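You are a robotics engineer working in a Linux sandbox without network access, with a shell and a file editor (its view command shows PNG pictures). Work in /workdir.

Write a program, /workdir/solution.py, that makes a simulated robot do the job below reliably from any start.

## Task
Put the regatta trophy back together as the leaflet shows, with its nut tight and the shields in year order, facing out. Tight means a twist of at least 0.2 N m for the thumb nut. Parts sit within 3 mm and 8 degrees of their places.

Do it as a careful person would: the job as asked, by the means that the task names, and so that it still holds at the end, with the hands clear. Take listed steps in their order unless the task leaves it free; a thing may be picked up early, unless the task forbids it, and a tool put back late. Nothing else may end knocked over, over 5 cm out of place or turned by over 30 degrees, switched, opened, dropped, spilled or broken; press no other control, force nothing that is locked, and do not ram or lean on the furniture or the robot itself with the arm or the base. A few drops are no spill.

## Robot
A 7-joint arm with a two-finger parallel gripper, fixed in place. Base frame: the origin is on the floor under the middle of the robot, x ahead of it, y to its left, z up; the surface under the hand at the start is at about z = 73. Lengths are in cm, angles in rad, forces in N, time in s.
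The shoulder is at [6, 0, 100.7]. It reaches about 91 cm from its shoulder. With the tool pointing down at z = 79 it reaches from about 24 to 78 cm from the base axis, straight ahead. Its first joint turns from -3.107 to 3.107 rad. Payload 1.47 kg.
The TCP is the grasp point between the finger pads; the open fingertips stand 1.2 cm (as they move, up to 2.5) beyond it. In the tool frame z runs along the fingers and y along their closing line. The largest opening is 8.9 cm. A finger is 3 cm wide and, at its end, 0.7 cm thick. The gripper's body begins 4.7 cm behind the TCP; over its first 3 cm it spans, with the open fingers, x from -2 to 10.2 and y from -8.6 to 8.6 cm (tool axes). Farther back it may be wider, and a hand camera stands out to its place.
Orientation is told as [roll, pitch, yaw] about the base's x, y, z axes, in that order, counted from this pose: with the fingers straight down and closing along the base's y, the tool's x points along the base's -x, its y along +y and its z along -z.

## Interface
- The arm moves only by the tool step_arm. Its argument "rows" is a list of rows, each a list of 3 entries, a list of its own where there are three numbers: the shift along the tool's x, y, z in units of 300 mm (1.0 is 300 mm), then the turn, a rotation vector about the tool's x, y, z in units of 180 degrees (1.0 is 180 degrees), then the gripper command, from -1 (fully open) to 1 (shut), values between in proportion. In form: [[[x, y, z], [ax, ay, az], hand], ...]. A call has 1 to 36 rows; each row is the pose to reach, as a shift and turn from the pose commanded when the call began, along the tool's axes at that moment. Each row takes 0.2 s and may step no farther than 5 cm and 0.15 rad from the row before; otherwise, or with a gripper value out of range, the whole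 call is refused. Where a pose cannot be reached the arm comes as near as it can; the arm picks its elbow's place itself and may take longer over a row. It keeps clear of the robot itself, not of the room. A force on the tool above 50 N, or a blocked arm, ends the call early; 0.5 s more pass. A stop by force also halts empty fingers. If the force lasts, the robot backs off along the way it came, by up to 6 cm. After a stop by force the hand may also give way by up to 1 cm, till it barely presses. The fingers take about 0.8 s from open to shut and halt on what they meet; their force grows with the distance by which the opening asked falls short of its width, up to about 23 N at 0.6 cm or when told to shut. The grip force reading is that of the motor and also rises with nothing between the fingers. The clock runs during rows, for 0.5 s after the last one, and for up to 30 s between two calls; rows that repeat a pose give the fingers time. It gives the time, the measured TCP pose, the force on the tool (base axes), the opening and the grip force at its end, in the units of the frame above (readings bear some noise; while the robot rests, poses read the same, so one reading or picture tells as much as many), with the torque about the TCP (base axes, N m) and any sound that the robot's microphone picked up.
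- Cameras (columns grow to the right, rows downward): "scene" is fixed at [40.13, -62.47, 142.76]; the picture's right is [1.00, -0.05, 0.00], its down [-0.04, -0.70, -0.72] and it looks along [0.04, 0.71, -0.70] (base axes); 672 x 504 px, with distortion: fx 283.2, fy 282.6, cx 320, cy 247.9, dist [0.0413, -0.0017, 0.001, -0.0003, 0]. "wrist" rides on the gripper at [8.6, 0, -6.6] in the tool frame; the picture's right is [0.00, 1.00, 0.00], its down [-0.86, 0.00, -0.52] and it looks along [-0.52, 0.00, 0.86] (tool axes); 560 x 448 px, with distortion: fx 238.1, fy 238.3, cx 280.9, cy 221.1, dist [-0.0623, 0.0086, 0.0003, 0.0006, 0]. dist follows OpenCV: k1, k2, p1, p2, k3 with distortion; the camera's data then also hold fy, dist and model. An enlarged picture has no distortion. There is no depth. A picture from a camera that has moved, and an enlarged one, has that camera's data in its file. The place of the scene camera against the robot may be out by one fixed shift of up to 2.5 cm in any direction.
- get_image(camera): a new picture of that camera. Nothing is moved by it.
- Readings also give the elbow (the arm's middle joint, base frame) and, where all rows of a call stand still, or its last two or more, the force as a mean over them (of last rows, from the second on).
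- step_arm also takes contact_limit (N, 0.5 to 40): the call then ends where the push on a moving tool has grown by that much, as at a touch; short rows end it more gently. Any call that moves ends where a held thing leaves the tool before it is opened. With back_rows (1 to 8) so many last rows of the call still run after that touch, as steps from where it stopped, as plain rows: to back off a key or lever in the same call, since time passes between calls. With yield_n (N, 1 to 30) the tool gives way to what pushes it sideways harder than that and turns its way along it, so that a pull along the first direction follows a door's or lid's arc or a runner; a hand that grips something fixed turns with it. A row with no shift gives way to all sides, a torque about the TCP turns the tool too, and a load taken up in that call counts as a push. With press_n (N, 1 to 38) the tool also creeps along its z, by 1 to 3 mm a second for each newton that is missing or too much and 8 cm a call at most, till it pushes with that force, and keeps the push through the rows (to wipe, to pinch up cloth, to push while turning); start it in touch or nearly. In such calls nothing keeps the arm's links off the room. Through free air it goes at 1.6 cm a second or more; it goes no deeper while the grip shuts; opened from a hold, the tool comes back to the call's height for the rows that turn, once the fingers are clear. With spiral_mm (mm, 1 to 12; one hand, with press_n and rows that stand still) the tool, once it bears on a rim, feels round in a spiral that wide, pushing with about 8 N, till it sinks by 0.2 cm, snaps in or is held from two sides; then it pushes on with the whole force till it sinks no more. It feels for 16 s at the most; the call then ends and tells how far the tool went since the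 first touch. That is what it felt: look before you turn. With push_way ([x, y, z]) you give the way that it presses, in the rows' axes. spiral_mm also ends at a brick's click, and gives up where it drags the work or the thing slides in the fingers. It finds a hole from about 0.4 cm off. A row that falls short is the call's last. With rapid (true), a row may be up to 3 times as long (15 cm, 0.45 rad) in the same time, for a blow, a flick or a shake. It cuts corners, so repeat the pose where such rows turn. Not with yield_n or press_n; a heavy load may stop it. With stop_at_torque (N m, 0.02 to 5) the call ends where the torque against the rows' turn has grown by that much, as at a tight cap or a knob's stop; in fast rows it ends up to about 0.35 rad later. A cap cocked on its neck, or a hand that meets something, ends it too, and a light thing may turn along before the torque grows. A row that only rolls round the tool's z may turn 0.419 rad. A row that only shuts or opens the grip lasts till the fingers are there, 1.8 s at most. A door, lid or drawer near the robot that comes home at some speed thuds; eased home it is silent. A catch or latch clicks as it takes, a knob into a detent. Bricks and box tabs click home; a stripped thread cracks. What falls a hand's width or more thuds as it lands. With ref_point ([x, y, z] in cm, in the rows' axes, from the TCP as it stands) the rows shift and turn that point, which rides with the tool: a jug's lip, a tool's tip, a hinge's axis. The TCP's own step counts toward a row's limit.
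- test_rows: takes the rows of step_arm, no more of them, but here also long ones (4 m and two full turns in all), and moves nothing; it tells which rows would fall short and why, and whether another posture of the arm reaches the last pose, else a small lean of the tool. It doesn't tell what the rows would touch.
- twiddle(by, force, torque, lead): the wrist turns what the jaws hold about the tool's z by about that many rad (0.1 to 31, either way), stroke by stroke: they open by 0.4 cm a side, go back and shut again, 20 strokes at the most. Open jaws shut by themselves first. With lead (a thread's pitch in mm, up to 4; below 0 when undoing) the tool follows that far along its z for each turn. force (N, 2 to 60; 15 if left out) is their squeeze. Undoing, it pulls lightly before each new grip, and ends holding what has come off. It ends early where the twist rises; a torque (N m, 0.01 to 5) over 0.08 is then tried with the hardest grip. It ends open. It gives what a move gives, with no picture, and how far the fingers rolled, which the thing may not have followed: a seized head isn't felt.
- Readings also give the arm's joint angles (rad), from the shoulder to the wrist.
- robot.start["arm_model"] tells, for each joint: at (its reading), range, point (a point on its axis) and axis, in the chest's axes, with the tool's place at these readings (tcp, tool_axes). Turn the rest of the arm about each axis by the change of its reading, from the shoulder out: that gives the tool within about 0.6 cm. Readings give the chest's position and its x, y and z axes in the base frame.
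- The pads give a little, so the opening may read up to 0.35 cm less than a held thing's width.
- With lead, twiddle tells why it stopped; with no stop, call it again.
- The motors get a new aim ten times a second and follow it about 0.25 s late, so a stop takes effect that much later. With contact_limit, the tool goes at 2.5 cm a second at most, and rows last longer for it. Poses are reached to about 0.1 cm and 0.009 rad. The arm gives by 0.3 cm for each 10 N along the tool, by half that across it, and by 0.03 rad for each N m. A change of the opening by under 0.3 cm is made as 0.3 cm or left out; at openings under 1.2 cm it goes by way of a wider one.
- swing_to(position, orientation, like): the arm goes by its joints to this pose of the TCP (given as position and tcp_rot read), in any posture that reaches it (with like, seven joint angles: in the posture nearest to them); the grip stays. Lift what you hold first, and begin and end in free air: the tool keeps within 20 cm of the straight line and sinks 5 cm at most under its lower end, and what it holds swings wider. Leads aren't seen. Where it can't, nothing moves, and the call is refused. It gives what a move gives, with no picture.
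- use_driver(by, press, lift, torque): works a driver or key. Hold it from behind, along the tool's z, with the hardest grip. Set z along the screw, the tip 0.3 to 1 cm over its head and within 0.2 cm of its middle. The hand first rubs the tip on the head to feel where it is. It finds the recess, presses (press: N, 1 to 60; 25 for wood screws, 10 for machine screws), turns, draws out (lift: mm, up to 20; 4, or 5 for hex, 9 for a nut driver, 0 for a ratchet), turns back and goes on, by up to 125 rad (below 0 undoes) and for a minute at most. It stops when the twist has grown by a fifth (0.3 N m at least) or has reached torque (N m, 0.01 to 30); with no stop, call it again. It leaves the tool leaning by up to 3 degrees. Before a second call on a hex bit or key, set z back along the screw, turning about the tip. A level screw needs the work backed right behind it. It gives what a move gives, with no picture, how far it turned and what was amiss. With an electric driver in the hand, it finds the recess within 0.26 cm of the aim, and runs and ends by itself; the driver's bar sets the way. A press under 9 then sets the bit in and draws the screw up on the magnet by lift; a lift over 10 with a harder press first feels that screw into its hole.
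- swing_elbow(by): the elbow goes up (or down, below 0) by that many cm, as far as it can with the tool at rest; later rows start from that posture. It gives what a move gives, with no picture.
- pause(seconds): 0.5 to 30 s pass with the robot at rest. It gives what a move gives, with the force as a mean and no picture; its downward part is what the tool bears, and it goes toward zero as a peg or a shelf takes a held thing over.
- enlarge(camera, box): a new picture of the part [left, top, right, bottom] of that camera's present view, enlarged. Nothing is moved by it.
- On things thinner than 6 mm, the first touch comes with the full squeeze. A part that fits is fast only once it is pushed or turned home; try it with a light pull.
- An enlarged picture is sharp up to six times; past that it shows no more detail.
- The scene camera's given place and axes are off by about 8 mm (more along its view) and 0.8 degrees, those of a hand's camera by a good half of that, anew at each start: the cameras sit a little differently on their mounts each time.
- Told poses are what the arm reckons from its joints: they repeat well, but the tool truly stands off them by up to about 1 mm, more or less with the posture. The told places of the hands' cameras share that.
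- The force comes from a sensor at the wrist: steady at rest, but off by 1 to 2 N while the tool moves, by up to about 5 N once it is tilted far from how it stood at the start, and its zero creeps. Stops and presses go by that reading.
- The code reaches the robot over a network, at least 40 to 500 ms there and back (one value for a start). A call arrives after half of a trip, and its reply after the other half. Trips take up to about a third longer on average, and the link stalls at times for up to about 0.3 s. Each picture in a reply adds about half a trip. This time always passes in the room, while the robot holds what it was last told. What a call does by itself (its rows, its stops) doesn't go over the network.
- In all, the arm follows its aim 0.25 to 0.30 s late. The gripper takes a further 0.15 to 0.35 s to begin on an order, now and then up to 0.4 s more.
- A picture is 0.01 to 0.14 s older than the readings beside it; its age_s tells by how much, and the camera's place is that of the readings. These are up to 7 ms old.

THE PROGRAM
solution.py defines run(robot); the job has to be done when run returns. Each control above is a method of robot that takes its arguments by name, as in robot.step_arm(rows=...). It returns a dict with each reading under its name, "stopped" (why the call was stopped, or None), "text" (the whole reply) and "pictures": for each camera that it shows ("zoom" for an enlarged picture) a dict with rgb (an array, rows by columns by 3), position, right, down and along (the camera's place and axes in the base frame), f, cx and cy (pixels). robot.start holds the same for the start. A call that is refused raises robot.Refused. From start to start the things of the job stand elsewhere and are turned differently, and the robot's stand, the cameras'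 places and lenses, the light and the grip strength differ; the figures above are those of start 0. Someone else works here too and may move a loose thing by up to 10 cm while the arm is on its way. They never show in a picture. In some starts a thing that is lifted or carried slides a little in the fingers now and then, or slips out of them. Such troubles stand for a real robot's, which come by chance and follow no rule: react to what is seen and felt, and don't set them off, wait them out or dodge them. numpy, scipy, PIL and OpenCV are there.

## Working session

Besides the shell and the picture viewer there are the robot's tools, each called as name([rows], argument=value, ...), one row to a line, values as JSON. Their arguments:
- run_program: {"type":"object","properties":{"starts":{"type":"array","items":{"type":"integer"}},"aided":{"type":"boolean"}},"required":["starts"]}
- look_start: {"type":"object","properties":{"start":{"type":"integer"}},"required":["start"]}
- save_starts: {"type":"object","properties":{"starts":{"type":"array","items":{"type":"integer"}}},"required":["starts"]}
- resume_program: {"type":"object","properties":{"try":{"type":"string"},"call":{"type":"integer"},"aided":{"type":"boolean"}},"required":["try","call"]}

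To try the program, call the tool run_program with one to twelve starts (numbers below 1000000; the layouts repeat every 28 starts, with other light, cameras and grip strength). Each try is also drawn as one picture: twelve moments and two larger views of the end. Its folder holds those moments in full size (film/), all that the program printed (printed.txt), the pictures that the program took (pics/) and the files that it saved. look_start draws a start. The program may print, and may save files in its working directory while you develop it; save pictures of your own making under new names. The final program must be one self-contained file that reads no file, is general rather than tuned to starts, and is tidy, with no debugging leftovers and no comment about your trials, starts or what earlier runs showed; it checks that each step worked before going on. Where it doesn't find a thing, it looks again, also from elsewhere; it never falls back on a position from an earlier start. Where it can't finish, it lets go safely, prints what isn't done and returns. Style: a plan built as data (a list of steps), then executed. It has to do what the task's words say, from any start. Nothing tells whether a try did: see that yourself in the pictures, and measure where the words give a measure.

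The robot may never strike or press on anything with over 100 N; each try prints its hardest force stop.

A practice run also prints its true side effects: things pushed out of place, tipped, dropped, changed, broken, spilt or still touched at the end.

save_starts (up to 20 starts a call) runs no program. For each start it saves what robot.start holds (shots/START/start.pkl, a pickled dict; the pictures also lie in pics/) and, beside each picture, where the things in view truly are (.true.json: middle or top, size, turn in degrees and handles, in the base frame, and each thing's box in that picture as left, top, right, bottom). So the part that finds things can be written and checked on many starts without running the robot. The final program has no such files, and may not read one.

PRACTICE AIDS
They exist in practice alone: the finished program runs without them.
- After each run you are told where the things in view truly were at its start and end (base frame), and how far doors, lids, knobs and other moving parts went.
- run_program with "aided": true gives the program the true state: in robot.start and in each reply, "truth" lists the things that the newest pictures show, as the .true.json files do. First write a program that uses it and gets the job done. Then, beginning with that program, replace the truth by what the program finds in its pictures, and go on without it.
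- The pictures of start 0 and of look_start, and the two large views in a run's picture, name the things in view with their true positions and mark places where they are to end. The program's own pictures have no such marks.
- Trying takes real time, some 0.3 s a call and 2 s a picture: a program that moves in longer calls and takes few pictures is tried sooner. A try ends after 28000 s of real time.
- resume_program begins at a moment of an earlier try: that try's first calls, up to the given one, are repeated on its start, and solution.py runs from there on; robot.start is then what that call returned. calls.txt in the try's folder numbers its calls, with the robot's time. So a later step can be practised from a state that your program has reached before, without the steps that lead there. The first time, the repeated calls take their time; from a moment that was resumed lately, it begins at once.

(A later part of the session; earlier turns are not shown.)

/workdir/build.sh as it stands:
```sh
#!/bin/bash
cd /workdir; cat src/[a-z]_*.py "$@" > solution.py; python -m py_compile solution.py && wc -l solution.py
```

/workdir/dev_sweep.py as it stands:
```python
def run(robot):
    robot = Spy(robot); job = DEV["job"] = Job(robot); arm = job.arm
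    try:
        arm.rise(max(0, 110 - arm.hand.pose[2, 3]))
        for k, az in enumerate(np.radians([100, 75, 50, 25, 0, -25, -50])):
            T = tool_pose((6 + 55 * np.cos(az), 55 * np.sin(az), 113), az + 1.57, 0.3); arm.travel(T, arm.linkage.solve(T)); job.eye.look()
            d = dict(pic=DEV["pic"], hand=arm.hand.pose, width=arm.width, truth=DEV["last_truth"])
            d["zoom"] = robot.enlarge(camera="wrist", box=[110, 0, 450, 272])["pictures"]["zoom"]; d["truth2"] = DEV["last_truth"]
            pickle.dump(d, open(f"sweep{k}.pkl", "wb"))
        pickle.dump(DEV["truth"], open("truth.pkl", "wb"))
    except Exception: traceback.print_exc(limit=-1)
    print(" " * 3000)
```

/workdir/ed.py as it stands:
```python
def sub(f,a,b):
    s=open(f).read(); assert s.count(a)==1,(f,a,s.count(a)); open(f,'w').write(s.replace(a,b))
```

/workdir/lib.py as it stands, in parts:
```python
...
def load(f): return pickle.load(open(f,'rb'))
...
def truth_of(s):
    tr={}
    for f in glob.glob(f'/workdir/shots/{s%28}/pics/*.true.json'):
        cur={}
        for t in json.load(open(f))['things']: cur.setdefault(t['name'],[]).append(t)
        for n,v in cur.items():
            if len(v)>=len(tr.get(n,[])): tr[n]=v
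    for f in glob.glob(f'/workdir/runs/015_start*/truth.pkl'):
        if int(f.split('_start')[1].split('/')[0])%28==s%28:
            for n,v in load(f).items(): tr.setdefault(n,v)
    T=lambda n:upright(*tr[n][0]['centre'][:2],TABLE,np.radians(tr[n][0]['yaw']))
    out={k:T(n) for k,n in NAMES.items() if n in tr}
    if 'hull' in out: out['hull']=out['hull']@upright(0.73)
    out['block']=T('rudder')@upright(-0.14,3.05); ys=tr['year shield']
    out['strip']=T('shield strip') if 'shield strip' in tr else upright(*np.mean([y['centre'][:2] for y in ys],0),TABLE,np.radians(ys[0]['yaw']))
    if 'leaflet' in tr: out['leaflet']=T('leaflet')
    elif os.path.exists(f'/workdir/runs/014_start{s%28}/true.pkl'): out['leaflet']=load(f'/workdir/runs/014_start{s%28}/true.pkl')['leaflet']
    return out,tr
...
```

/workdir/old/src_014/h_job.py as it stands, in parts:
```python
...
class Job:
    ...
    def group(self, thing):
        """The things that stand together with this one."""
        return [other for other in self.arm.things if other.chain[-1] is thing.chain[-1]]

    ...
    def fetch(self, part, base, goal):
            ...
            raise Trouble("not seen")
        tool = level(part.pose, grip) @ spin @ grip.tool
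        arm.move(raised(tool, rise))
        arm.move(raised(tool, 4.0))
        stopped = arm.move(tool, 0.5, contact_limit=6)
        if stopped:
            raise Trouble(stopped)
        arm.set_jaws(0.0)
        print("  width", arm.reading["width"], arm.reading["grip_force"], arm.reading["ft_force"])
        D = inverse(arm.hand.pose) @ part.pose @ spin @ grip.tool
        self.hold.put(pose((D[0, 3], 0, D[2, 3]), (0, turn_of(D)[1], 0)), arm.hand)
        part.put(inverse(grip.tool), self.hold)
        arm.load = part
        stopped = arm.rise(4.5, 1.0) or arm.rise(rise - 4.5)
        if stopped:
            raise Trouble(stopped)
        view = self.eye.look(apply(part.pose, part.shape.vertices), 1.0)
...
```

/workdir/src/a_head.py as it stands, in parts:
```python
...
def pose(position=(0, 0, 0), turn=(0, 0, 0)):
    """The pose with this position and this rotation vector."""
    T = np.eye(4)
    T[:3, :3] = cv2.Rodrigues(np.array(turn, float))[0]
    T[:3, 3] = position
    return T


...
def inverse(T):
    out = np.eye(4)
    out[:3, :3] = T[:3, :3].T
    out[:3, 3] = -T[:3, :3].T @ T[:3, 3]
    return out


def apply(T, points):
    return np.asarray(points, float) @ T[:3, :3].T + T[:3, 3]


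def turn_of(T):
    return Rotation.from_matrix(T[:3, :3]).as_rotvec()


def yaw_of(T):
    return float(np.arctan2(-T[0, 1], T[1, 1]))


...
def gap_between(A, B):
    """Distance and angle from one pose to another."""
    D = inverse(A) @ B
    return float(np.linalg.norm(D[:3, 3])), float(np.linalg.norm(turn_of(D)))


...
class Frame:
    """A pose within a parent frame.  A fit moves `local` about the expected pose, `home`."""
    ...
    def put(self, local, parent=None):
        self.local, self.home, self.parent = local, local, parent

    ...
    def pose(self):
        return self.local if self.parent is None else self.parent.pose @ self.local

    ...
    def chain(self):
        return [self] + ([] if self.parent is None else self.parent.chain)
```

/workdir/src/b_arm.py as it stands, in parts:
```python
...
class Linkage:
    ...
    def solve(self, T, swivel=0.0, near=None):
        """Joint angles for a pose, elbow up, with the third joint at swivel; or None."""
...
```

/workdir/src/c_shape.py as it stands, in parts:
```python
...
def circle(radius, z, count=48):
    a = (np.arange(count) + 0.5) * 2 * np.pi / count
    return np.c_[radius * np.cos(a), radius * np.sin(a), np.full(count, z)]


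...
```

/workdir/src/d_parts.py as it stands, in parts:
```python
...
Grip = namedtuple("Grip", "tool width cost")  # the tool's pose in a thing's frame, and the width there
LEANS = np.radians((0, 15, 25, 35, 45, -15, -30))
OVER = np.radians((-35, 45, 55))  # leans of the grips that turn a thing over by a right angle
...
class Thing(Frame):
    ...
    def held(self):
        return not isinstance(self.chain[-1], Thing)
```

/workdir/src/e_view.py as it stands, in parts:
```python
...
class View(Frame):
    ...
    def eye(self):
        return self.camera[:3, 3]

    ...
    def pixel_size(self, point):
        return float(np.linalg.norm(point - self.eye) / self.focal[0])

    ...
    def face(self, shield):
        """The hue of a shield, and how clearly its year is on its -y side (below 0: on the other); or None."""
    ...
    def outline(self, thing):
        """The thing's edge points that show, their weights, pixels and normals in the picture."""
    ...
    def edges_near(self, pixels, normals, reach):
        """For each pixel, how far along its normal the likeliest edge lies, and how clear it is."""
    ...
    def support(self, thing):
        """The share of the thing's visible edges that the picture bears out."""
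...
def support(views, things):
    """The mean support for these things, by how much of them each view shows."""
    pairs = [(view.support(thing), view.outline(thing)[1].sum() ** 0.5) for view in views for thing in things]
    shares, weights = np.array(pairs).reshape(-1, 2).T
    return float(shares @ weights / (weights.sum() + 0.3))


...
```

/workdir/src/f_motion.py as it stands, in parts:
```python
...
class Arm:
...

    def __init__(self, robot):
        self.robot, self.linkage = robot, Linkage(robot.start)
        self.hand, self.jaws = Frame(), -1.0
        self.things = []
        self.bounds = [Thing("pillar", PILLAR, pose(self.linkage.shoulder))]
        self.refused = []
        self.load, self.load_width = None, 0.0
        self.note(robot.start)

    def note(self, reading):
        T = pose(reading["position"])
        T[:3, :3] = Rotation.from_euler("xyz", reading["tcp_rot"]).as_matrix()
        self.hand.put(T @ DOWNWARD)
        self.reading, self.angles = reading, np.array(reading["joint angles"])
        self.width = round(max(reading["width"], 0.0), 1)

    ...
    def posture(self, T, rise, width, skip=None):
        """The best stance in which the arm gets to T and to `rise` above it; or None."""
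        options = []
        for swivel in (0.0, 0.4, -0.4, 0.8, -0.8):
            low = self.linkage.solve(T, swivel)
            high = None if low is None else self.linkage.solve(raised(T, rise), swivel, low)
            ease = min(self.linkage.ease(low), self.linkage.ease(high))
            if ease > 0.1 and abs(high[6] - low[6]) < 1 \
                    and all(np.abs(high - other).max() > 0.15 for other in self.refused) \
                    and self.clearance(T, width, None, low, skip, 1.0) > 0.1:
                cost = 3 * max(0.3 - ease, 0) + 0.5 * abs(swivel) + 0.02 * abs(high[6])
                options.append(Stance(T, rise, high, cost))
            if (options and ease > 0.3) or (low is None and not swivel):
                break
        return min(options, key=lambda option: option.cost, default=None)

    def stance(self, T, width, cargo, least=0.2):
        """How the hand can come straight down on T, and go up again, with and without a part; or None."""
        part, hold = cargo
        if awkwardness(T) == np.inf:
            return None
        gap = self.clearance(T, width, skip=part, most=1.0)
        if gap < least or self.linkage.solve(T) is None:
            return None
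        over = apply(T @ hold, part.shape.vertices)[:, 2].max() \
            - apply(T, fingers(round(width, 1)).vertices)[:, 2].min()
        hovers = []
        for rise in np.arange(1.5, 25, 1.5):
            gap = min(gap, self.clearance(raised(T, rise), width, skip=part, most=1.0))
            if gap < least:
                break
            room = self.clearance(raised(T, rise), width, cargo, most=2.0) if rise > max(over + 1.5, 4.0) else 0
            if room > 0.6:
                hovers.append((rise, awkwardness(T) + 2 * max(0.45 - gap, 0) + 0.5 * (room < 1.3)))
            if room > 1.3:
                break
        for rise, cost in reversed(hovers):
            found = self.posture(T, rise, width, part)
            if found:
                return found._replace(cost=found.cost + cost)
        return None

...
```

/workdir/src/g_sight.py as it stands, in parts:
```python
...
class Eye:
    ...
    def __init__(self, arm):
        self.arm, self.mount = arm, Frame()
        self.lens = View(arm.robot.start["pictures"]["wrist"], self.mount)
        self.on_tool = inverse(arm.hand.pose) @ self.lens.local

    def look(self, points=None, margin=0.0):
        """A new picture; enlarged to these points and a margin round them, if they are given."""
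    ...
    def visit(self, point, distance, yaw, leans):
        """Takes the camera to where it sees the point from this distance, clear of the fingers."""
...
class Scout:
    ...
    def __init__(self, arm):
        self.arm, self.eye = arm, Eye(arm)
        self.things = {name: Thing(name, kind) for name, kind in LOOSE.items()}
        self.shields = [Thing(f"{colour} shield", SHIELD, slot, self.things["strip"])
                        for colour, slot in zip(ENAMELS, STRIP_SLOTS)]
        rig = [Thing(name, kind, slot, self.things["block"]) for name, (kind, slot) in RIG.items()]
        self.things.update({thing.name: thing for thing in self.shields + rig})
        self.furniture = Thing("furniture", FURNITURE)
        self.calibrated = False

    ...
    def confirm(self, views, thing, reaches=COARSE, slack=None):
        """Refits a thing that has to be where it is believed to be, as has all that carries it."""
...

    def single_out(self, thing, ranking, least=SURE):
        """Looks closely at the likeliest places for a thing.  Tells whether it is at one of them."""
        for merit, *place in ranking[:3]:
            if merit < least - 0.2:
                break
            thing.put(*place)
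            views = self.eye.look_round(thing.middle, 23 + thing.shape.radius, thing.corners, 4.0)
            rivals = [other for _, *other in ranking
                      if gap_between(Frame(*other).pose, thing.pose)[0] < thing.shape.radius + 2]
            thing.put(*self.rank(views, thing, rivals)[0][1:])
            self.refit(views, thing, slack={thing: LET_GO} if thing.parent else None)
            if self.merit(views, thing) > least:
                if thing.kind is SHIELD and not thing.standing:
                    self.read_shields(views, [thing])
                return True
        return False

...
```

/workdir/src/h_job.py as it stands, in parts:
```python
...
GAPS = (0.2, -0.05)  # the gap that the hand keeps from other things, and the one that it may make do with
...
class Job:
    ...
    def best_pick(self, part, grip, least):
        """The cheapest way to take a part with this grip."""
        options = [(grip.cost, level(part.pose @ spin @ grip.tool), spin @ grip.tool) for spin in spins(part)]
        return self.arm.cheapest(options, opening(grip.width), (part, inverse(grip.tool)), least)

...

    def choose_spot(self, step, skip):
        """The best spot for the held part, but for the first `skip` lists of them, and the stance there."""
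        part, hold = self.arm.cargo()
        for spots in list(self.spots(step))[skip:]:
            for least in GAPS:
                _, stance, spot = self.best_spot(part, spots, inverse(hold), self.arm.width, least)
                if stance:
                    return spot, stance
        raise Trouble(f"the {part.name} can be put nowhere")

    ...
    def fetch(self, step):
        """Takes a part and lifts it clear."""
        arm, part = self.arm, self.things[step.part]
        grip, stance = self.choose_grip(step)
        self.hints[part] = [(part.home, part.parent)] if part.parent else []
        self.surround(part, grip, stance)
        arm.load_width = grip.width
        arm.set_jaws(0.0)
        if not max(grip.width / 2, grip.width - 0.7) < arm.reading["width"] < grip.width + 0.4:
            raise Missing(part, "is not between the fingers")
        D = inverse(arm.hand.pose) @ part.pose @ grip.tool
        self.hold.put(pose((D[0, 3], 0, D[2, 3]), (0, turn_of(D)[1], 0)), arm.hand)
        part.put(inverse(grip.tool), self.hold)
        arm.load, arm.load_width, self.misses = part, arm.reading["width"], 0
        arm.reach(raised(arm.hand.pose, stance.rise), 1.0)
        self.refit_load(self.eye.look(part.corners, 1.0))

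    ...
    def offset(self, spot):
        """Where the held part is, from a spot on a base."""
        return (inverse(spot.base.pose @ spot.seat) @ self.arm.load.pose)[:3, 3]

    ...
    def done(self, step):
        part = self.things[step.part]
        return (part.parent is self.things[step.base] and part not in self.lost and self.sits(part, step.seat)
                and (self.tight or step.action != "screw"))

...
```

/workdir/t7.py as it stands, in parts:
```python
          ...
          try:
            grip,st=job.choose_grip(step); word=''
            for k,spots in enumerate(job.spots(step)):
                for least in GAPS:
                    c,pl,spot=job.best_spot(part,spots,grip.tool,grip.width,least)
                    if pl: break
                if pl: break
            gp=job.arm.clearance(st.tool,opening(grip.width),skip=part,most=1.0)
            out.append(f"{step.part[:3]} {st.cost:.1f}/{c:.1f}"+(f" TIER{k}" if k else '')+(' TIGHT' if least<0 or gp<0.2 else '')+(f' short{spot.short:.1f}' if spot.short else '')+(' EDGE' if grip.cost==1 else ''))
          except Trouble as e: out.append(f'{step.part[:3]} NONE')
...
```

```bash
cd /workdir; python - <<'E'
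from ed import sub
sub('src/f_motion.py','(0.0, 0.4, -0.4, 0.8, -0.8):','(0.0, 0.4, -0.4, 0.8, -0.8, 1.15, -1.15):')
sub('src/f_motion.py','''            if (options and ease > 0.3) or (low is None and not swivel):
                break
''','''            if options and ease > 0.3:
                break
''')
sub('src/f_motion.py','''        if gap < least or self.linkage.solve(T) is None:
            return None
''','''        if gap < least or all(self.linkage.solve(T, swivel) is None for swivel in (0.0, 0.8)):
            return None
''')
sub('src/d_parts.py','(0, 15, 25, 35, 45, -15, -30)','(0, 15, 25, 35, 45, -15, -33)')
sub('src/h_job.py','''        for least in GAPS:
            picks = [(*self.best_pick(part, grip, least), grip) for grip in part.kind.grips]
            for spots in self.spots(step):
                lowest, choice = np.inf, None
                for cost, stance, tool, grip in sorted(picks, key=lambda pick: pick[0]):
''','''        picks = {}
        for spots in self.spots(step):
            for least in GAPS:
                if least not in picks:
                    picks[least] = [(*self.best_pick(part, grip, least), grip) for grip in part.kind.grips]
                lowest, choice = np.inf, None
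                for cost, stance, tool, grip in sorted(picks[least], key=lambda pick: pick[0]):
''')
E
(OMP_NUM_THREADS=1 timeout 560 python t7.py 0 > tmp/a.txt 2>&1 &  OMP_NUM_THREADS=1 timeout 560 python t7.py 1 > tmp/b.txt 2>&1; wait); cat tmp/a.txt tmp/b.txt | grep -E "NONE|TIER|TIGHT|short|EDGE|^(4|23) "
cat > dev_log.py <<'E'


# ---- development hooks
import pickle, time, traceback
DEV = {"n": 0, "truth": {}, "calls": 0}
np.set_printoptions(precision=3, suppress=True, linewidth=170)
def draw(v, things, gamma=0.75):
    im = ((v.rgb[..., ::-1] / 255.) ** gamma * 255).astype(np.uint8).copy()
    for t in things:
        pts, w, px, n = v.outline(t)
        if not len(px): continue
        r = max(1.2, 0.05 / v.pixel_size(pts.mean(0)))
        off, cl = v.edges_near(px, n, r)
        for p, o, c in zip(px, off, cl):
            cv2.circle(im, (int(round(p[0] * 16)), int(round(p[1] * 16))), 10, (0, 255, 0) if abs(o) < r and c > 0.4 else (255, 0, 255), -1, cv2.LINE_AA, 4)
    return im
def state():
    job = DEV["job"]
    return dict(call=DEV["calls"], mount=job.eye.mount.local, hand=job.arm.hand.pose, width=job.arm.width, hold=(job.hold.home, job.hold.local),
                known=[t.name for t in job.arm.things], angles=job.arm.angles, load_width=job.arm.load_width, tight=job.tight,
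                things={t.name: (t.home, t.local, getattr(t.parent, "name", None if t.parent is None else "hold")) for t in job.things.values()})
def log(word, views, things, extra=""):
    DEV["n"] += 1
    name = f"{DEV['n']:03d}_{word}_{things[0].name.split()[0]}"
    t = things[0]; ims = []
    for v in views:
        im = draw(v, things); cv2.putText(im, name, (4, 14), 0, 0.5, (0, 255, 255), 1); ims.append(cv2.resize(im, (560, 448)))
    if ims: cv2.imwrite(name + ".jpg", np.hstack(ims[:3]))
    offs = [np.array(x["centre"]) - t.middle for v in views[-1:] for x in v.truth or [] if t.name.split()[-1] in x["name"] or t.name in x["name"]]
    if offs: extra += f" true-off {min(offs, key=np.linalg.norm).round(1)}"
    print(" ", name, "c", DEV["calls"], [round(support(views, [x]), 2) for x in things[:1] + things[:1][0].chain[1:][-1:] if isinstance(x, Thing)], extra)
    pickle.dump(dict(state(), views=[(v.pic, v.told_hand, v.width, v.truth) for v in views]), open(name + ".pkl", "wb"))
def delta(f):
    D = inverse(f.home) @ f.local; return f"{D[:3,3].round(2)} {np.degrees(turn_of(D)).round(1)}"
class Spy:
    def __init__(s, r): s.r = r; s.start = r.start; s.Refused = r.Refused; s.take(r.start)
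    def take(s, rep):
        cur = {}
        for t in rep.get("truth") or []: cur.setdefault(t["name"], []).append(t)
        for n, ts in cur.items():
            old = DEV["truth"].get(n); held = DEV.get("job") and DEV["job"].arm.load
            if old and n != "year shield" and np.linalg.norm(np.subtract(old[0]["centre"], ts[0]["centre"])) > 0.45 and not (held and (held.name.split()[-1] in n or held.name in n)):
                print("   MOVED", n, old[0]["centre"], ts[0]["centre"], old[0]["yaw"], ts[0]["yaw"], ts[0]["tilt"], "call", DEV["calls"])
        DEV["truth"].update(cur); DEV["last_truth"] = rep.get("truth")
        if rep.get("pictures"): DEV["pic"] = list(rep["pictures"].values())[0]
    def __getattr__(s, name):
        def call(**kw):
            try: rep = getattr(s.r, name)(**kw)
            except s.Refused as e: print("   REFUSED", name, str(e)[:150]); raise
            finally: DEV["calls"] += 1
            s.take(rep)
            if rep["stopped"] or name == "twiddle" or "press_n" in kw or "heard" in rep["text"]:
                print("   ", name, "c", DEV["calls"], rep["position"], rep["ft_force"], "w", rep["width"], "spiral" * ("press_n" in kw), (rep["stopped"] or "")[:70], [l for l in rep["text"].split("\n") if l.startswith("heard")] or "")
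            return rep
        return call
def wrap_method(cls, name, after=None, before=None):
    f = getattr(cls, name)
    def g(self, *a, **k):
        if before: before(self, *a, **k)
        try: out = f(self, *a, **k)
        except (Trouble, Defeat) as e:
            if after: after(self, e, *a, **k)
            raise
        if after: after(self, out, *a, **k)
        return out
    setattr(cls, name, g)
def on_look(eye, v, *a, **k):
    if isinstance(v, View): v.pic, v.told_hand, v.width, v.truth = DEV["pic"], eye.arm.hand.pose, eye.arm.width, DEV["last_truth"]
wrap_method(Eye, "look", on_look)
wrap_method(Scout, "confirm", lambda s, out, views, thing, *a, **k: log("MISS" if out else "conf", views, [thing] + [t for t in s.group(thing.chain[-1]) if t is not thing], delta(thing) if thing.parent else ""))
wrap_method(Job, "refit_load", lambda j, out, view: log("held", [view], [j.arm.load], delta(j.hold) + f" w{j.arm.reading['width']}" + (f" home {j.hold.home[:3,3].round(2)} {np.degrees(turn_of(j.hold.home)).round(1)}" if gap_between(j.hold.home, np.eye(4))[0] > 0.25 or gap_between(j.hold.home, np.eye(4))[1] > 0.04 else "")))
def on_rank(s, out, views, thing, places):
    keep = thing.home, thing.local, thing.parent; thing.put(*out[0][1:])
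    vs = sorted(views, key=lambda v: -v.outline(thing)[1].sum())
    log("rank", vs, s.group(thing), str([(round(m, 2), *Frame(T, p).pose[:3, 3].round(1).tolist(), round(T[2, 2], 1), p and p.name) for m, T, p in out[:3]]).replace("np.float64", ""))
    thing.home, thing.local, thing.parent = keep
wrap_method(Scout, "rank", on_rank)
wrap_method(Scout, "single_out", lambda s, out, thing, *a: print("  single_out", thing.name, out, thing.pose[:3, 3].round(1), thing.pose[2, :3].round(2)))
wrap_method(Scout, "calibrate", lambda s, out: print("  calibrated", out, delta(s.eye.mount), "c", DEV["calls"]))
def before_read(s, views, shields):
    for sh in shields: print("   face", sh.local[:3, 3].round(1), [f and (f[0] is not None and f[0].round(2).tolist(), round(float(f[1]), 3)) for f in (v.face(sh) for v in views)])
wrap_method(Scout, "read_shields", before=before_read)
def lean(T): return round(float(np.degrees(np.arccos(min(1, -T[2, 2])))) * (1 if T[2, 0] > -0.01 else -1))
wrap_method(Job, "choose_grip", lambda j, out, step: isinstance(out, tuple) and print("  grip w", out[0].width, "lean", lean(out[1].tool), "cost", round(out[1].cost, 2), "rise", out[1].rise, out[1].angles.round(1)))
wrap_method(Job, "choose_spot", lambda j, out, step, skip: isinstance(out, tuple) and print("  spot", out[0].base and out[0].base.name, out[0].seat[:3, 3].round(1), round(out[0].seat[2, 2], 1), "short", out[0].short, "lean", lean(out[1].tool), "cost", round(out[1].cost, 2), "rise", out[1].rise, out[1].angles.round(1)))
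wrap_method(Job, "insert", lambda j, out, spot: j.arm.load and print("   inserted", j.offset(spot).round(2), j.arm.reading["ft_force"]))
wrap_method(Job, "advance", before=lambda j, step: j.done(step) or print(step.part, "c", DEV["calls"], "t", j.arm.reading["clock"], "cpu", round(time.process_time())))
wrap_method(Job, "__init__", lambda j, out, robot: DEV.update(job=j))
clean_run = run
def front_view(job):
    plinth = job.things["plinth"]
    if plinth in job.arm.things and any(job.eye.visit(apply(plinth.pose, (0, -4.5, 5)), d, yaw_of(plinth.pose) + 1.57, (-0.2, -0.4, 0)) for d in (26, 32, 38)):
        v = job.eye.look(np.vstack([s.corners for s in job.scout.shields]), 2.0); job.scout.confirm([v], plinth); before_read(job.scout, [v], job.scout.shields)
        cv2.imwrite("front.png", v.rgb[..., ::-1])
def run(robot):
    try:
        clean_run(Spy(robot))
        if "front" in DEVOPT: front_view(DEV["job"])
    except Exception: traceback.print_exc(file=__import__("sys").stdout)
    print("END c", DEV["calls"], "t", DEV["job"].arm.reading["clock"], "cpu", round(time.process_time())); print(" " * 3000)
DEVOPT = {"front"}
E
./build.sh dev_log.py
```

```text
4  blu 0.7/1.6 whi 0.0/0.0 red 0.0/0.0 yel 0.0/0.0 gre 0.3/0.3 rou 0.8/0.8 bel 0.6/1.0 col 0.3/0.3 sea 0.0/0.0 hul 0.0/0.0 thu 0.0/0.0 rud 0.3/0.3 mai 0.0/0.0 jib 0.0/0.2 25
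12  blu 0.7/0.7 whi 0.0/0.0 red 0.0/0.0 yel 0.0/0.0 gre 0.0/0.0 rou 0.8/0.8 bel 0.6/0.9 col 0.3/0.3 sea 0.0/0.0 hul 0.0/0.0 thu 0.4/0.5 TIER1 rud 0.3/0.4 mai 0.0/0.0 jib 0.0/0.2 25
24  blu 0.7/0.7 whi 0.0/0.0 red 0.0/0.0 yel 0.0/0.0 gre 0.0/0.0 rou 0.8/0.8 bel 0.6/0.9 col 0.3/0.3 sea 0.0/0.0 hul 0.0/0.0 thu 0.3/0.3 TIER1 rud 0.3/0.3 mai 0.0/0.0 jib 0.0/0.2 25
26  blu 0.7/0.7 whi 0.0/0.0 red 0.0/0.0 yel 0.0/0.0 gre 0.0/0.0 rou 0.8/1.0 bel 0.7/0.9 col 0.5/0.4 sea 0.0/0.0 hul 0.0/0.0 thu 0.3/0.3 TIER1 rud 0.3/0.3 mai 0.0/0.0 jib 0.0/0.2 29
17  blu 0.7/0.7 whi 0.0/0.0 red 0.0/0.0 yel 0.0/0.0 gre 0.0/0.0 rou 0.8/1.2 bel 0.7/0.9 col 0.3/0.3 sea 0.0/0.0 hul 0.0/0.0 thu 0.3/0.3 TIER1 rud 0.3/0.3 mai 0.0/0.0 jib 0.3/0.8 29
23  blu 0.7/1.2 whi 0.1/0.0 red 0.0/0.0 yel 0.0/0.0 gre 0.0/0.0 rou 0.8/0.8 bel 0.6/0.9 col 0.3/0.3 sea 0.0/0.0 hul 0.1/0.0 thu 0.0/0.0 rud 0.3/0.3 mai 0.0/0.0 jib 0.0/0.2 25
25  blu 0.7/0.7 whi 0.0/0.0 red 0.0/0.0 yel 0.0/0.0 gre 0.0/0.0 rou 0.8/0.8 bel 0.6/0.9 col 0.3/0.3 sea 0.0/0.0 hul 0.0/0.0 thu 0.3/0.3 TIER1 rud 0.3/0.3 mai 0.0/0.0 jib 0.0/0.2 24
1678 solution.py
```

run_program(starts=[0,4,9,10,12,13], aided=true)

```text
start 0: the program ran to its end; ended at 9 s after 5 calls; force stops 0; side effects: none; picture: runs/016_start0/film.png
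truly, at the start (base frame, cm): trophy plinth middle [42.7, 42.8, 80.2], turned -39.0 degrees; round tier middle [7.6, 68.8, 73.9], turned -159.0 degrees; bell foot middle [26.3, 52.3, 73.8], turned 2.0 degrees; column middle [27.1, 69.0, 74.3], turned 176.0 degrees; sea disc middle [20.4, 57.8, 73.6], turned 65.0 degrees; boat hull middle [17.5, 46.0, 74.3], turned -44.0 degrees; mainsail middle [60.6, 30.3, 83.0], turned -51.0 degrees; jib sail middle [67.5, 21.6, 81.3], turned -51.0 degrees; rudder middle [58.6, 23.1, 76.2], turned -51.0 degrees; year shield middle [45.1, 14.7, 76.0], turned -48.0 degrees; year shield middle [33.9, 27.2, 76.0], turned -48.0 degrees; year shield middle [48.8, 10.5, 76.0], turned -48.0 degrees; year shield middle [41.3, 18.9, 76.0], turned -48.0 degrees; year shield middle [37.6, 23.1, 76.0], turned -48.0 degrees; thumb nut middle [28.0, 31.0, 73.7], turned 101.0 degrees; shield strip middle [41.3, 18.9, 74.0], turned -48.0 degrees
truly, at the end (base frame, cm): trophy plinth middle [42.7, 42.8, 80.2], turned -39.0 degrees; round tier middle [7.6, 68.8, 73.9], turned -159.0 degrees; bell foot middle [26.3, 52.3, 73.8], turned 2.0 degrees; column middle [27.1, 69.0, 74.3], turned 176.0 degrees; sea disc middle [20.4, 57.8, 73.6], turned 65.0 degrees; boat hull middle [17.5, 46.0, 74.3], turned -44.0 degrees; mainsail middle [60.6, 30.3, 83.0], turned -51.0 degrees; jib sail middle [67.5, 21.6, 81.3], turned -51.0 degrees; rudder middle [58.6, 23.1, 76.2], turned -51.0 degrees; year shield middle [45.1, 14.7, 76.0], turned -48.0 degrees; year shield middle [33.9, 27.2, 76.0], turned -48.0 degrees; year shield middle [48.8, 10.5, 76.0], turned -48.0 degrees; year shield middle [41.3, 18.9, 76.0], turned -48.0 degrees; year shield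 middle [37.6, 23.1, 76.0], turned -48.0 degrees; thumb nut middle [28.0, 31.0, 73.7], turned 101.0 degrees; red lead middle [-9.7, 72.3, 73.3]

start 4: the program ran to its end; ended at 9 s after 5 calls; force stops 0; side effects: none; picture: runs/016_start4/film.png
truly, at the start (base frame, cm): trophy plinth middle [44.6, 43.5, 80.2], turned 44.0 degrees; round tier middle [28.3, 44.5, 73.9], turned 91.0 degrees; bell foot middle [14.6, 68.8, 73.8], turned -178.0 degrees; column middle [39.0, 60.7, 74.3], turned 68.0 degrees; sea disc middle [14.8, 45.0, 73.6], turned 159.0 degrees; boat hull middle [16.2, 55.1, 74.3], turned 133.0 degrees; mainsail middle [53.9, 30.7, 83.0], turned -29.0 degrees; jib sail middle [63.7, 25.3, 81.3], turned -29.0 degrees; rudder middle [54.9, 23.3, 76.2], turned -29.0 degrees; year shield middle [43.2, 21.0, 76.0], turned -40.0 degrees; year shield middle [30.3, 31.8, 76.0], turned -40.0 degrees; year shield middle [47.5, 17.4, 76.0], turned -40.0 degrees; year shield middle [38.9, 24.6, 76.0], turned -40.0 degrees; year shield middle [34.6, 28.2, 76.0], turned -40.0 degrees; thumb nut middle [27.4, 57.4, 73.7], turned -124.0 degrees; shield strip middle [38.9, 24.6, 74.0], turned -40.0 degrees
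truly, at the end (base frame, cm): trophy plinth middle [44.6, 43.5, 80.2], turned 44.0 degrees; round tier middle [28.3, 44.5, 73.9], turned 91.0 degrees; bell foot middle [14.6, 68.8, 73.8], turned -178.0 degrees; column middle [39.0, 60.7, 74.3], turned 68.0 degrees; sea disc middle [14.8, 45.0, 73.6], turned 159.0 degrees; boat hull middle [16.2, 55.1, 74.3], turned 133.0 degrees; mainsail middle [53.9, 30.7, 83.0], turned -29.0 degrees; jib sail middle [63.7, 25.3, 81.3], turned -29.0 degrees; rudder middle [54.9, 23.3, 76.2], turned -29.0 degrees; year shield middle [43.2, 21.0, 76.0], turned -40.0 degrees; year shield middle [30.3, 31.8, 76.0], turned -40.0 degrees; year shield middle [47.5, 17.4, 76.0], turned -40.0 degrees; year shield middle [38.9, 24.6, 76.0], turned -40.0 degrees; year shield middle [34.6, 28.2, 76.0], turned -40.0 degrees; thumb nut middle [27.4, 57.4, 73.7], turned -124.0 degrees

start 9: the program ran to its end; ended at 9 s after 5 calls; force stops 0; side effects: none; picture: runs/016_start9/film.png
truly, at the start (base frame, cm): trophy plinth middle [30.0, 45.7, 80.2], turned -48.0 degrees; round tier middle [5.9, 65.6, 73.9], turned 57.0 degrees; bell foot middle [18.3, 32.8, 73.8], turned -82.0 degrees; column middle [17.9, 67.2, 74.3], turned 105.0 degrees; sea disc middle [0.3, 74.1, 73.6], turned 143.0 degrees; boat hull middle [5.8, 45.1, 74.3], turned -45.0 degrees; mainsail middle [46.5, 30.7, 83.0], turned -53.0 degrees; jib sail middle [53.3, 21.9, 81.3], turned -53.0 degrees; rudder middle [44.4, 23.6, 76.2], turned -53.0 degrees; year shield middle [36.0, 15.3, 76.0], turned -36.0 degrees; year shield middle [22.3, 25.1, 76.0], turned -36.0 degrees; year shield middle [40.6, 12.1, 76.0], turned -36.0 degrees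; year shield middle [31.4, 18.6, 76.0], turned -36.0 degrees; year shield middle [26.9, 21.8, 76.0], turned -36.0 degrees; thumb nut middle [-4.3, 59.9, 73.7], turned -24.0 degrees
truly, at the end (base frame, cm): trophy plinth middle [30.0, 45.7, 80.2], turned -48.0 degrees; round tier middle [5.9, 65.6, 73.9], turned 57.0 degrees; bell foot middle [18.3, 32.8, 73.8], turned -82.0 degrees; column middle [17.9, 67.2, 74.3], turned 105.0 degrees; sea disc middle [0.3, 74.1, 73.6], turned 143.0 degrees; boat hull middle [5.8, 45.1, 74.3], turned -45.0 degrees; mainsail middle [46.5, 30.7, 83.0], turned -53.0 degrees; jib sail middle [53.3, 21.9, 81.3], turned -53.0 degrees; rudder middle [44.4, 23.6, 76.2], turned -53.0 degrees; year shield middle [36.0, 15.3, 76.0], turned -36.0 degrees; year shield middle [22.3, 25.1, 76.0], turned -36.0 degrees; year shield middle [40.6, 12.1, 76.0], turned -36.0 degrees; year shield middle [31.4, 18.6, 76.0], turned -36.0 degrees; year shield middle [26.9, 21.8, 76.0], turned -36.0 degrees; thumb nut middle [-4.3, 59.9, 73.7], turned -24.0 degrees

start 10: the program ran to its end; ended at 6 s after 5 calls; force stops 0; side effects: none; picture: runs/016_start10/film.png
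truly, at the start (base frame, cm): trophy plinth middle [60.3, -22.0, 80.2], turned 79.0 degrees; round tier middle [52.4, -1.1, 73.9], turned 84.0 degrees; bell foot middle [63.9, -4.2, 73.8], turned -36.0 degrees; column middle [77.5, 6.3, 74.3], turned 141.0 degrees; sea disc middle [57.6, 14.4, 73.6], turned -8.0 degrees; boat hull middle [40.8, -6.4, 74.3], turned -101.0 degrees; mainsail middle [61.4, -50.0, 83.0], turned -64.0 degrees; jib sail middle [66.3, -60.0, 81.3], turned -64.0 degrees; rudder middle [57.9, -56.5, 76.2], turned -64.0 degrees; year shield middle [38.9, -47.4, 76.0], turned -96.0 degrees; year shield middle [40.6, -30.6, 76.0], turned -96.0 degrees; year shield middle [38.3, -52.9, 76.0], turned -96.0 degrees; year shield middle [39.4, -41.8, 76.0], turned -96.0 degrees; year shield middle [40.0, -36.2, 76.0], turned -96.0 degrees; thumb nut middle [72.0, 0.1, 73.7], turned 104.0 degrees; red plug middle [56.0, 22.2, 73.6], turned -90.0 degrees
truly, at the end (base frame, cm): trophy plinth middle [60.3, -22.0, 80.2], turned 79.0 degrees; round tier middle [52.4, -1.1, 73.9], turned 84.0 degrees; bell foot middle [63.9, -4.2, 73.8], turned -36.0 degrees; column middle [77.5, 6.3, 74.3], turned 141.0 degrees; sea disc middle [57.6, 14.4, 73.6], turned -8.0 degrees; boat hull middle [40.8, -6.4, 74.3], turned -101.0 degrees; mainsail middle [61.4, -50.0, 83.0], turned -64.0 degrees; jib sail middle [66.3, -60.0, 81.3], turned -64.0 degrees; rudder middle [57.9, -56.5, 76.2], turned -64.0 degrees; year shield middle [38.9, -47.4, 76.0], turned -96.0 degrees; year shield middle [40.6, -30.6, 76.0], turned -96.0 degrees; year shield middle [38.3, -52.9, 76.0], turned -96.0 degrees; year shield middle [39.4, -41.8, 76.0], turned -96.0 degrees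; year shield middle [40.0, -36.2, 76.0], turned -96.0 degrees; thumb nut middle [72.0, 0.1, 73.7], turned 104.0 degrees; shield strip middle [39.4, -41.8, 74.0], turned -96.0 degrees

start 12: the program ran to its end; ended at 10 s after 5 calls; force stops 0; side effects: none; picture: runs/016_start12/film.png
truly, at the start (base frame, cm): trophy plinth middle [36.9, 43.3, 80.2], turned -68.0 degrees; round tier middle [-4.7, 63.0, 73.9], turned -50.0 degrees; bell foot middle [25.6, 59.1, 73.8], turned -143.0 degrees; column middle [2.3, 47.8, 74.3], turned 14.0 degrees; sea disc middle [12.2, 58.6, 73.6], turned 34.0 degrees; boat hull middle [14.7, 40.7, 74.3], turned -54.0 degrees; mainsail middle [51.0, 26.8, 83.0], turned -38.0 degrees; jib sail middle [59.8, 20.0, 81.3], turned -38.0 degrees; rudder middle [50.8, 19.4, 76.2], turned -38.0 degrees; year shield middle [39.1, 15.3, 76.0], turned -42.0 degrees; year shield middle [26.6, 26.5, 76.0], turned -42.0 degrees; year shield middle [43.3, 11.6, 76.0], turned -42.0 degrees; year shield middle [35.0, 19.1, 76.0], turned -42.0 degrees; year shield middle [30.8, 22.8, 76.0], turned -42.0 degrees; thumb nut middle [10.5, 78.5, 73.7], turned -119.0 degrees; sail block middle [52.5, 21.9, 75.2], turned -38.0 degrees
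truly, at the end (base frame, cm): trophy plinth middle [36.9, 43.3, 80.2], turned -68.0 degrees; round tier middle [-4.7, 63.0, 73.9], turned -50.0 degrees; bell foot middle [25.6, 59.1, 73.8], turned -143.0 degrees; column middle [2.3, 47.8, 74.3], turned 14.0 degrees; sea disc middle [12.2, 58.6, 73.6], turned 34.0 degrees; boat hull middle [14.7, 40.7, 74.3], turned -54.0 degrees; mainsail middle [51.0, 26.8, 83.0], turned -38.0 degrees; jib sail middle [59.8, 20.0, 81.3], turned -38.0 degrees; rudder middle [50.8, 19.4, 76.2], turned -38.0 degrees; year shield middle [39.1, 15.3, 76.0], turned -42.0 degrees; year shield middle [26.6, 26.5, 76.0], turned -42.0 degrees; year shield middle [43.3, 11.6, 76.0], turned -42.0 degrees; year shield middle [35.0, 19.1, 76.0], turned -42.0 degrees; year shield middle [30.8, 22.8, 76.0], turned -42.0 degrees; thumb nut middle [10.5, 78.5, 73.7], turned -119.0 degrees

start 13: the program ran to its end; ended at 8 s after 5 calls; force stops 0; side effects: none; picture: runs/016_start13/film.png
truly, at the start (base frame, cm): trophy plinth middle [42.1, 42.4, 80.2], turned -37.0 degrees; round tier middle [24.7, 51.7, 73.9], turned -43.0 degrees; bell foot middle [32.2, 78.2, 73.8], turned -124.0 degrees; column middle [11.4, 62.9, 74.3], turned -100.0 degrees; sea disc middle [22.9, 60.2, 73.6], turned 53.0 degrees; boat hull middle [21.3, 37.4, 74.3], turned -78.0 degrees; mainsail middle [57.1, 25.9, 83.0], turned -50.0 degrees; jib sail middle [64.2, 17.4, 81.3], turned -50.0 degrees; rudder middle [55.3, 18.7, 76.2], turned -50.0 degrees; year shield middle [46.5, 14.0, 76.0], turned -34.0 degrees; year shield middle [32.5, 23.4, 76.0], turned -34.0 degrees; year shield middle [51.1, 10.9, 76.0], turned -34.0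 degrees; year shield middle [41.8, 17.1, 76.0], turned -34.0 degrees; year shield middle [37.2, 20.3, 76.0], turned -34.0 degrees; thumb nut middle [10.9, 55.8, 73.7], turned -34.0 degrees; shield strip middle [41.8, 17.1, 74.0], turned -34.0 degrees
truly, at the end (base frame, cm): trophy plinth middle [42.1, 42.4, 80.2], turned -37.0 degrees; round tier middle [24.7, 51.7, 73.9], turned -43.0 degrees; bell foot middle [32.2, 78.2, 73.8], turned -124.0 degrees; column middle [11.4, 62.9, 74.3], turned -100.0 degrees; sea disc middle [22.9, 60.2, 73.6], turned 53.0 degrees; boat hull middle [21.3, 37.4, 74.3], turned -78.0 degrees; mainsail middle [57.1, 25.9, 83.0], turned -50.0 degrees; jib sail middle [64.2, 17.4, 81.3], turned -50.0 degrees; rudder middle [55.3, 18.7, 76.2], turned -50.0 degrees; year shield middle [46.5, 14.0, 76.0], turned -34.0 degrees; year shield middle [32.5, 23.4, 76.0], turned -34.0 degrees; year shield middle [51.1, 10.9, 76.0], turned -34.0 degrees; year shield middle [41.8, 17.1, 76.0], turned -34.0 degrees; year shield middle [37.2, 20.3, 76.0], turned -34.0 degrees; thumb nut middle [10.9, 55.8, 73.7], turned -34.0 degrees; red lead middle [-9.7, 72.3, 73.3]
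```

```bash
cd /workdir; head -30 runs/016_start0/printed.txt | cut -c1-200
```

```text
Traceback (most recent call last):
  File "solution.py", line 1674, in run
    clean_run(Spy(robot))
    ~~~~~~~~~^^^^^^^^^^^^
  File "solution.py", line 1569, in run
    job.prepare()
    ~~~~~~~~~~~^^
  File "solution.py", line 1530, in prepare
    self.persist(lambda attempt: self.scout.survey(*SWEEPS[attempt % len(SWEEPS)]), 6)
    ~~~~~~~~~~~~^^^^^^^^^^^^^^^^^^^^^^^^^^^^^^^^^^^^^^^^^^^^^^^^^^^^^^^^^^^^^^^^^^^^^^
  File "solution.py", line 1506, in persist
    if task(attempt):
       ~~~~^^^^^^^^^
  File "solution.py", line 1530, in <lambda>
    self.persist(lambda attempt: self.scout.survey(*SWEEPS[attempt % len(SWEEPS)]), 6)
                                 ~~~~~~~~~~~~~~~~~^^^^^^^^^^^^^^^^^^^^^^^^^^^^^^^^
  File "solution.py", line 1177, in survey
    views = self.eye.sweep(radius, side)
  File "solution.py", line 989, in sweep
    views.append(self.look())
                 ~~~~~~~~~^^
  File "solution.py", line 1637, in g
    try: out = f(self, *a, **k)
               ~^^^^^^^^^^^^^^^
  File "solution.py", line 936, in look
    arm.call("get_image", camera="wrist")
    ~~~~~~~~^^^^^^^^^^^^^^^^^^^^^^^^^^^^^
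  File "solution.py", line 724, in call
    self.note(getattr(self.robot, control)(**arguments))
    ~~~~~~~~~^^^^^^^^^^^^^^^^^^^^^^^^^^^^^^^^^^^^^^^^^^^
```

```bash
cd /workdir; sed -n 31,40p runs/016_start0/printed.txt | cut -c1-200; cat runs/016_start0/calls.txt | cut -c1-200; python - <<'E'
import pickle,glob
for f in glob.glob('runs/00[5-9]*/*.pkl')[:400]:
    d=pickle.load(open(f,'rb'))
    if isinstance(d,dict) and 'pictures' in d: print(f,list(d.keys()), d['text'][:100]); break
E
```

```text
  File "solution.py", line 715, in note
    T = pose(reading["position"])
             ~~~~~~~^^^^^^^^^^^^
KeyError: 'position'
END c 5 t 8.7 cpu 1
                                                                                                                                                                                                        
1 1.3 s step_arm
2 4.4 s swing_to
3 7.5 s swing_to
4 8.7 s step_arm
5 9.0 s get_image
runs/009_start23/shield.pkl ['stopped', 'text', 'clock', 'position', 'tcp_rot', 'ft_force', 'mean force', 'wrist_torque', 'width', 'grip_force', 'joint angles', 'elbow', "joints allow a turn about the tool's z of", 'chest position', 'chest axes', 'truth', 'pictures', '5.44 times; it has an f, cx and cy of its own'] 5.44 times; it has an f, cx and cy of its own
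```

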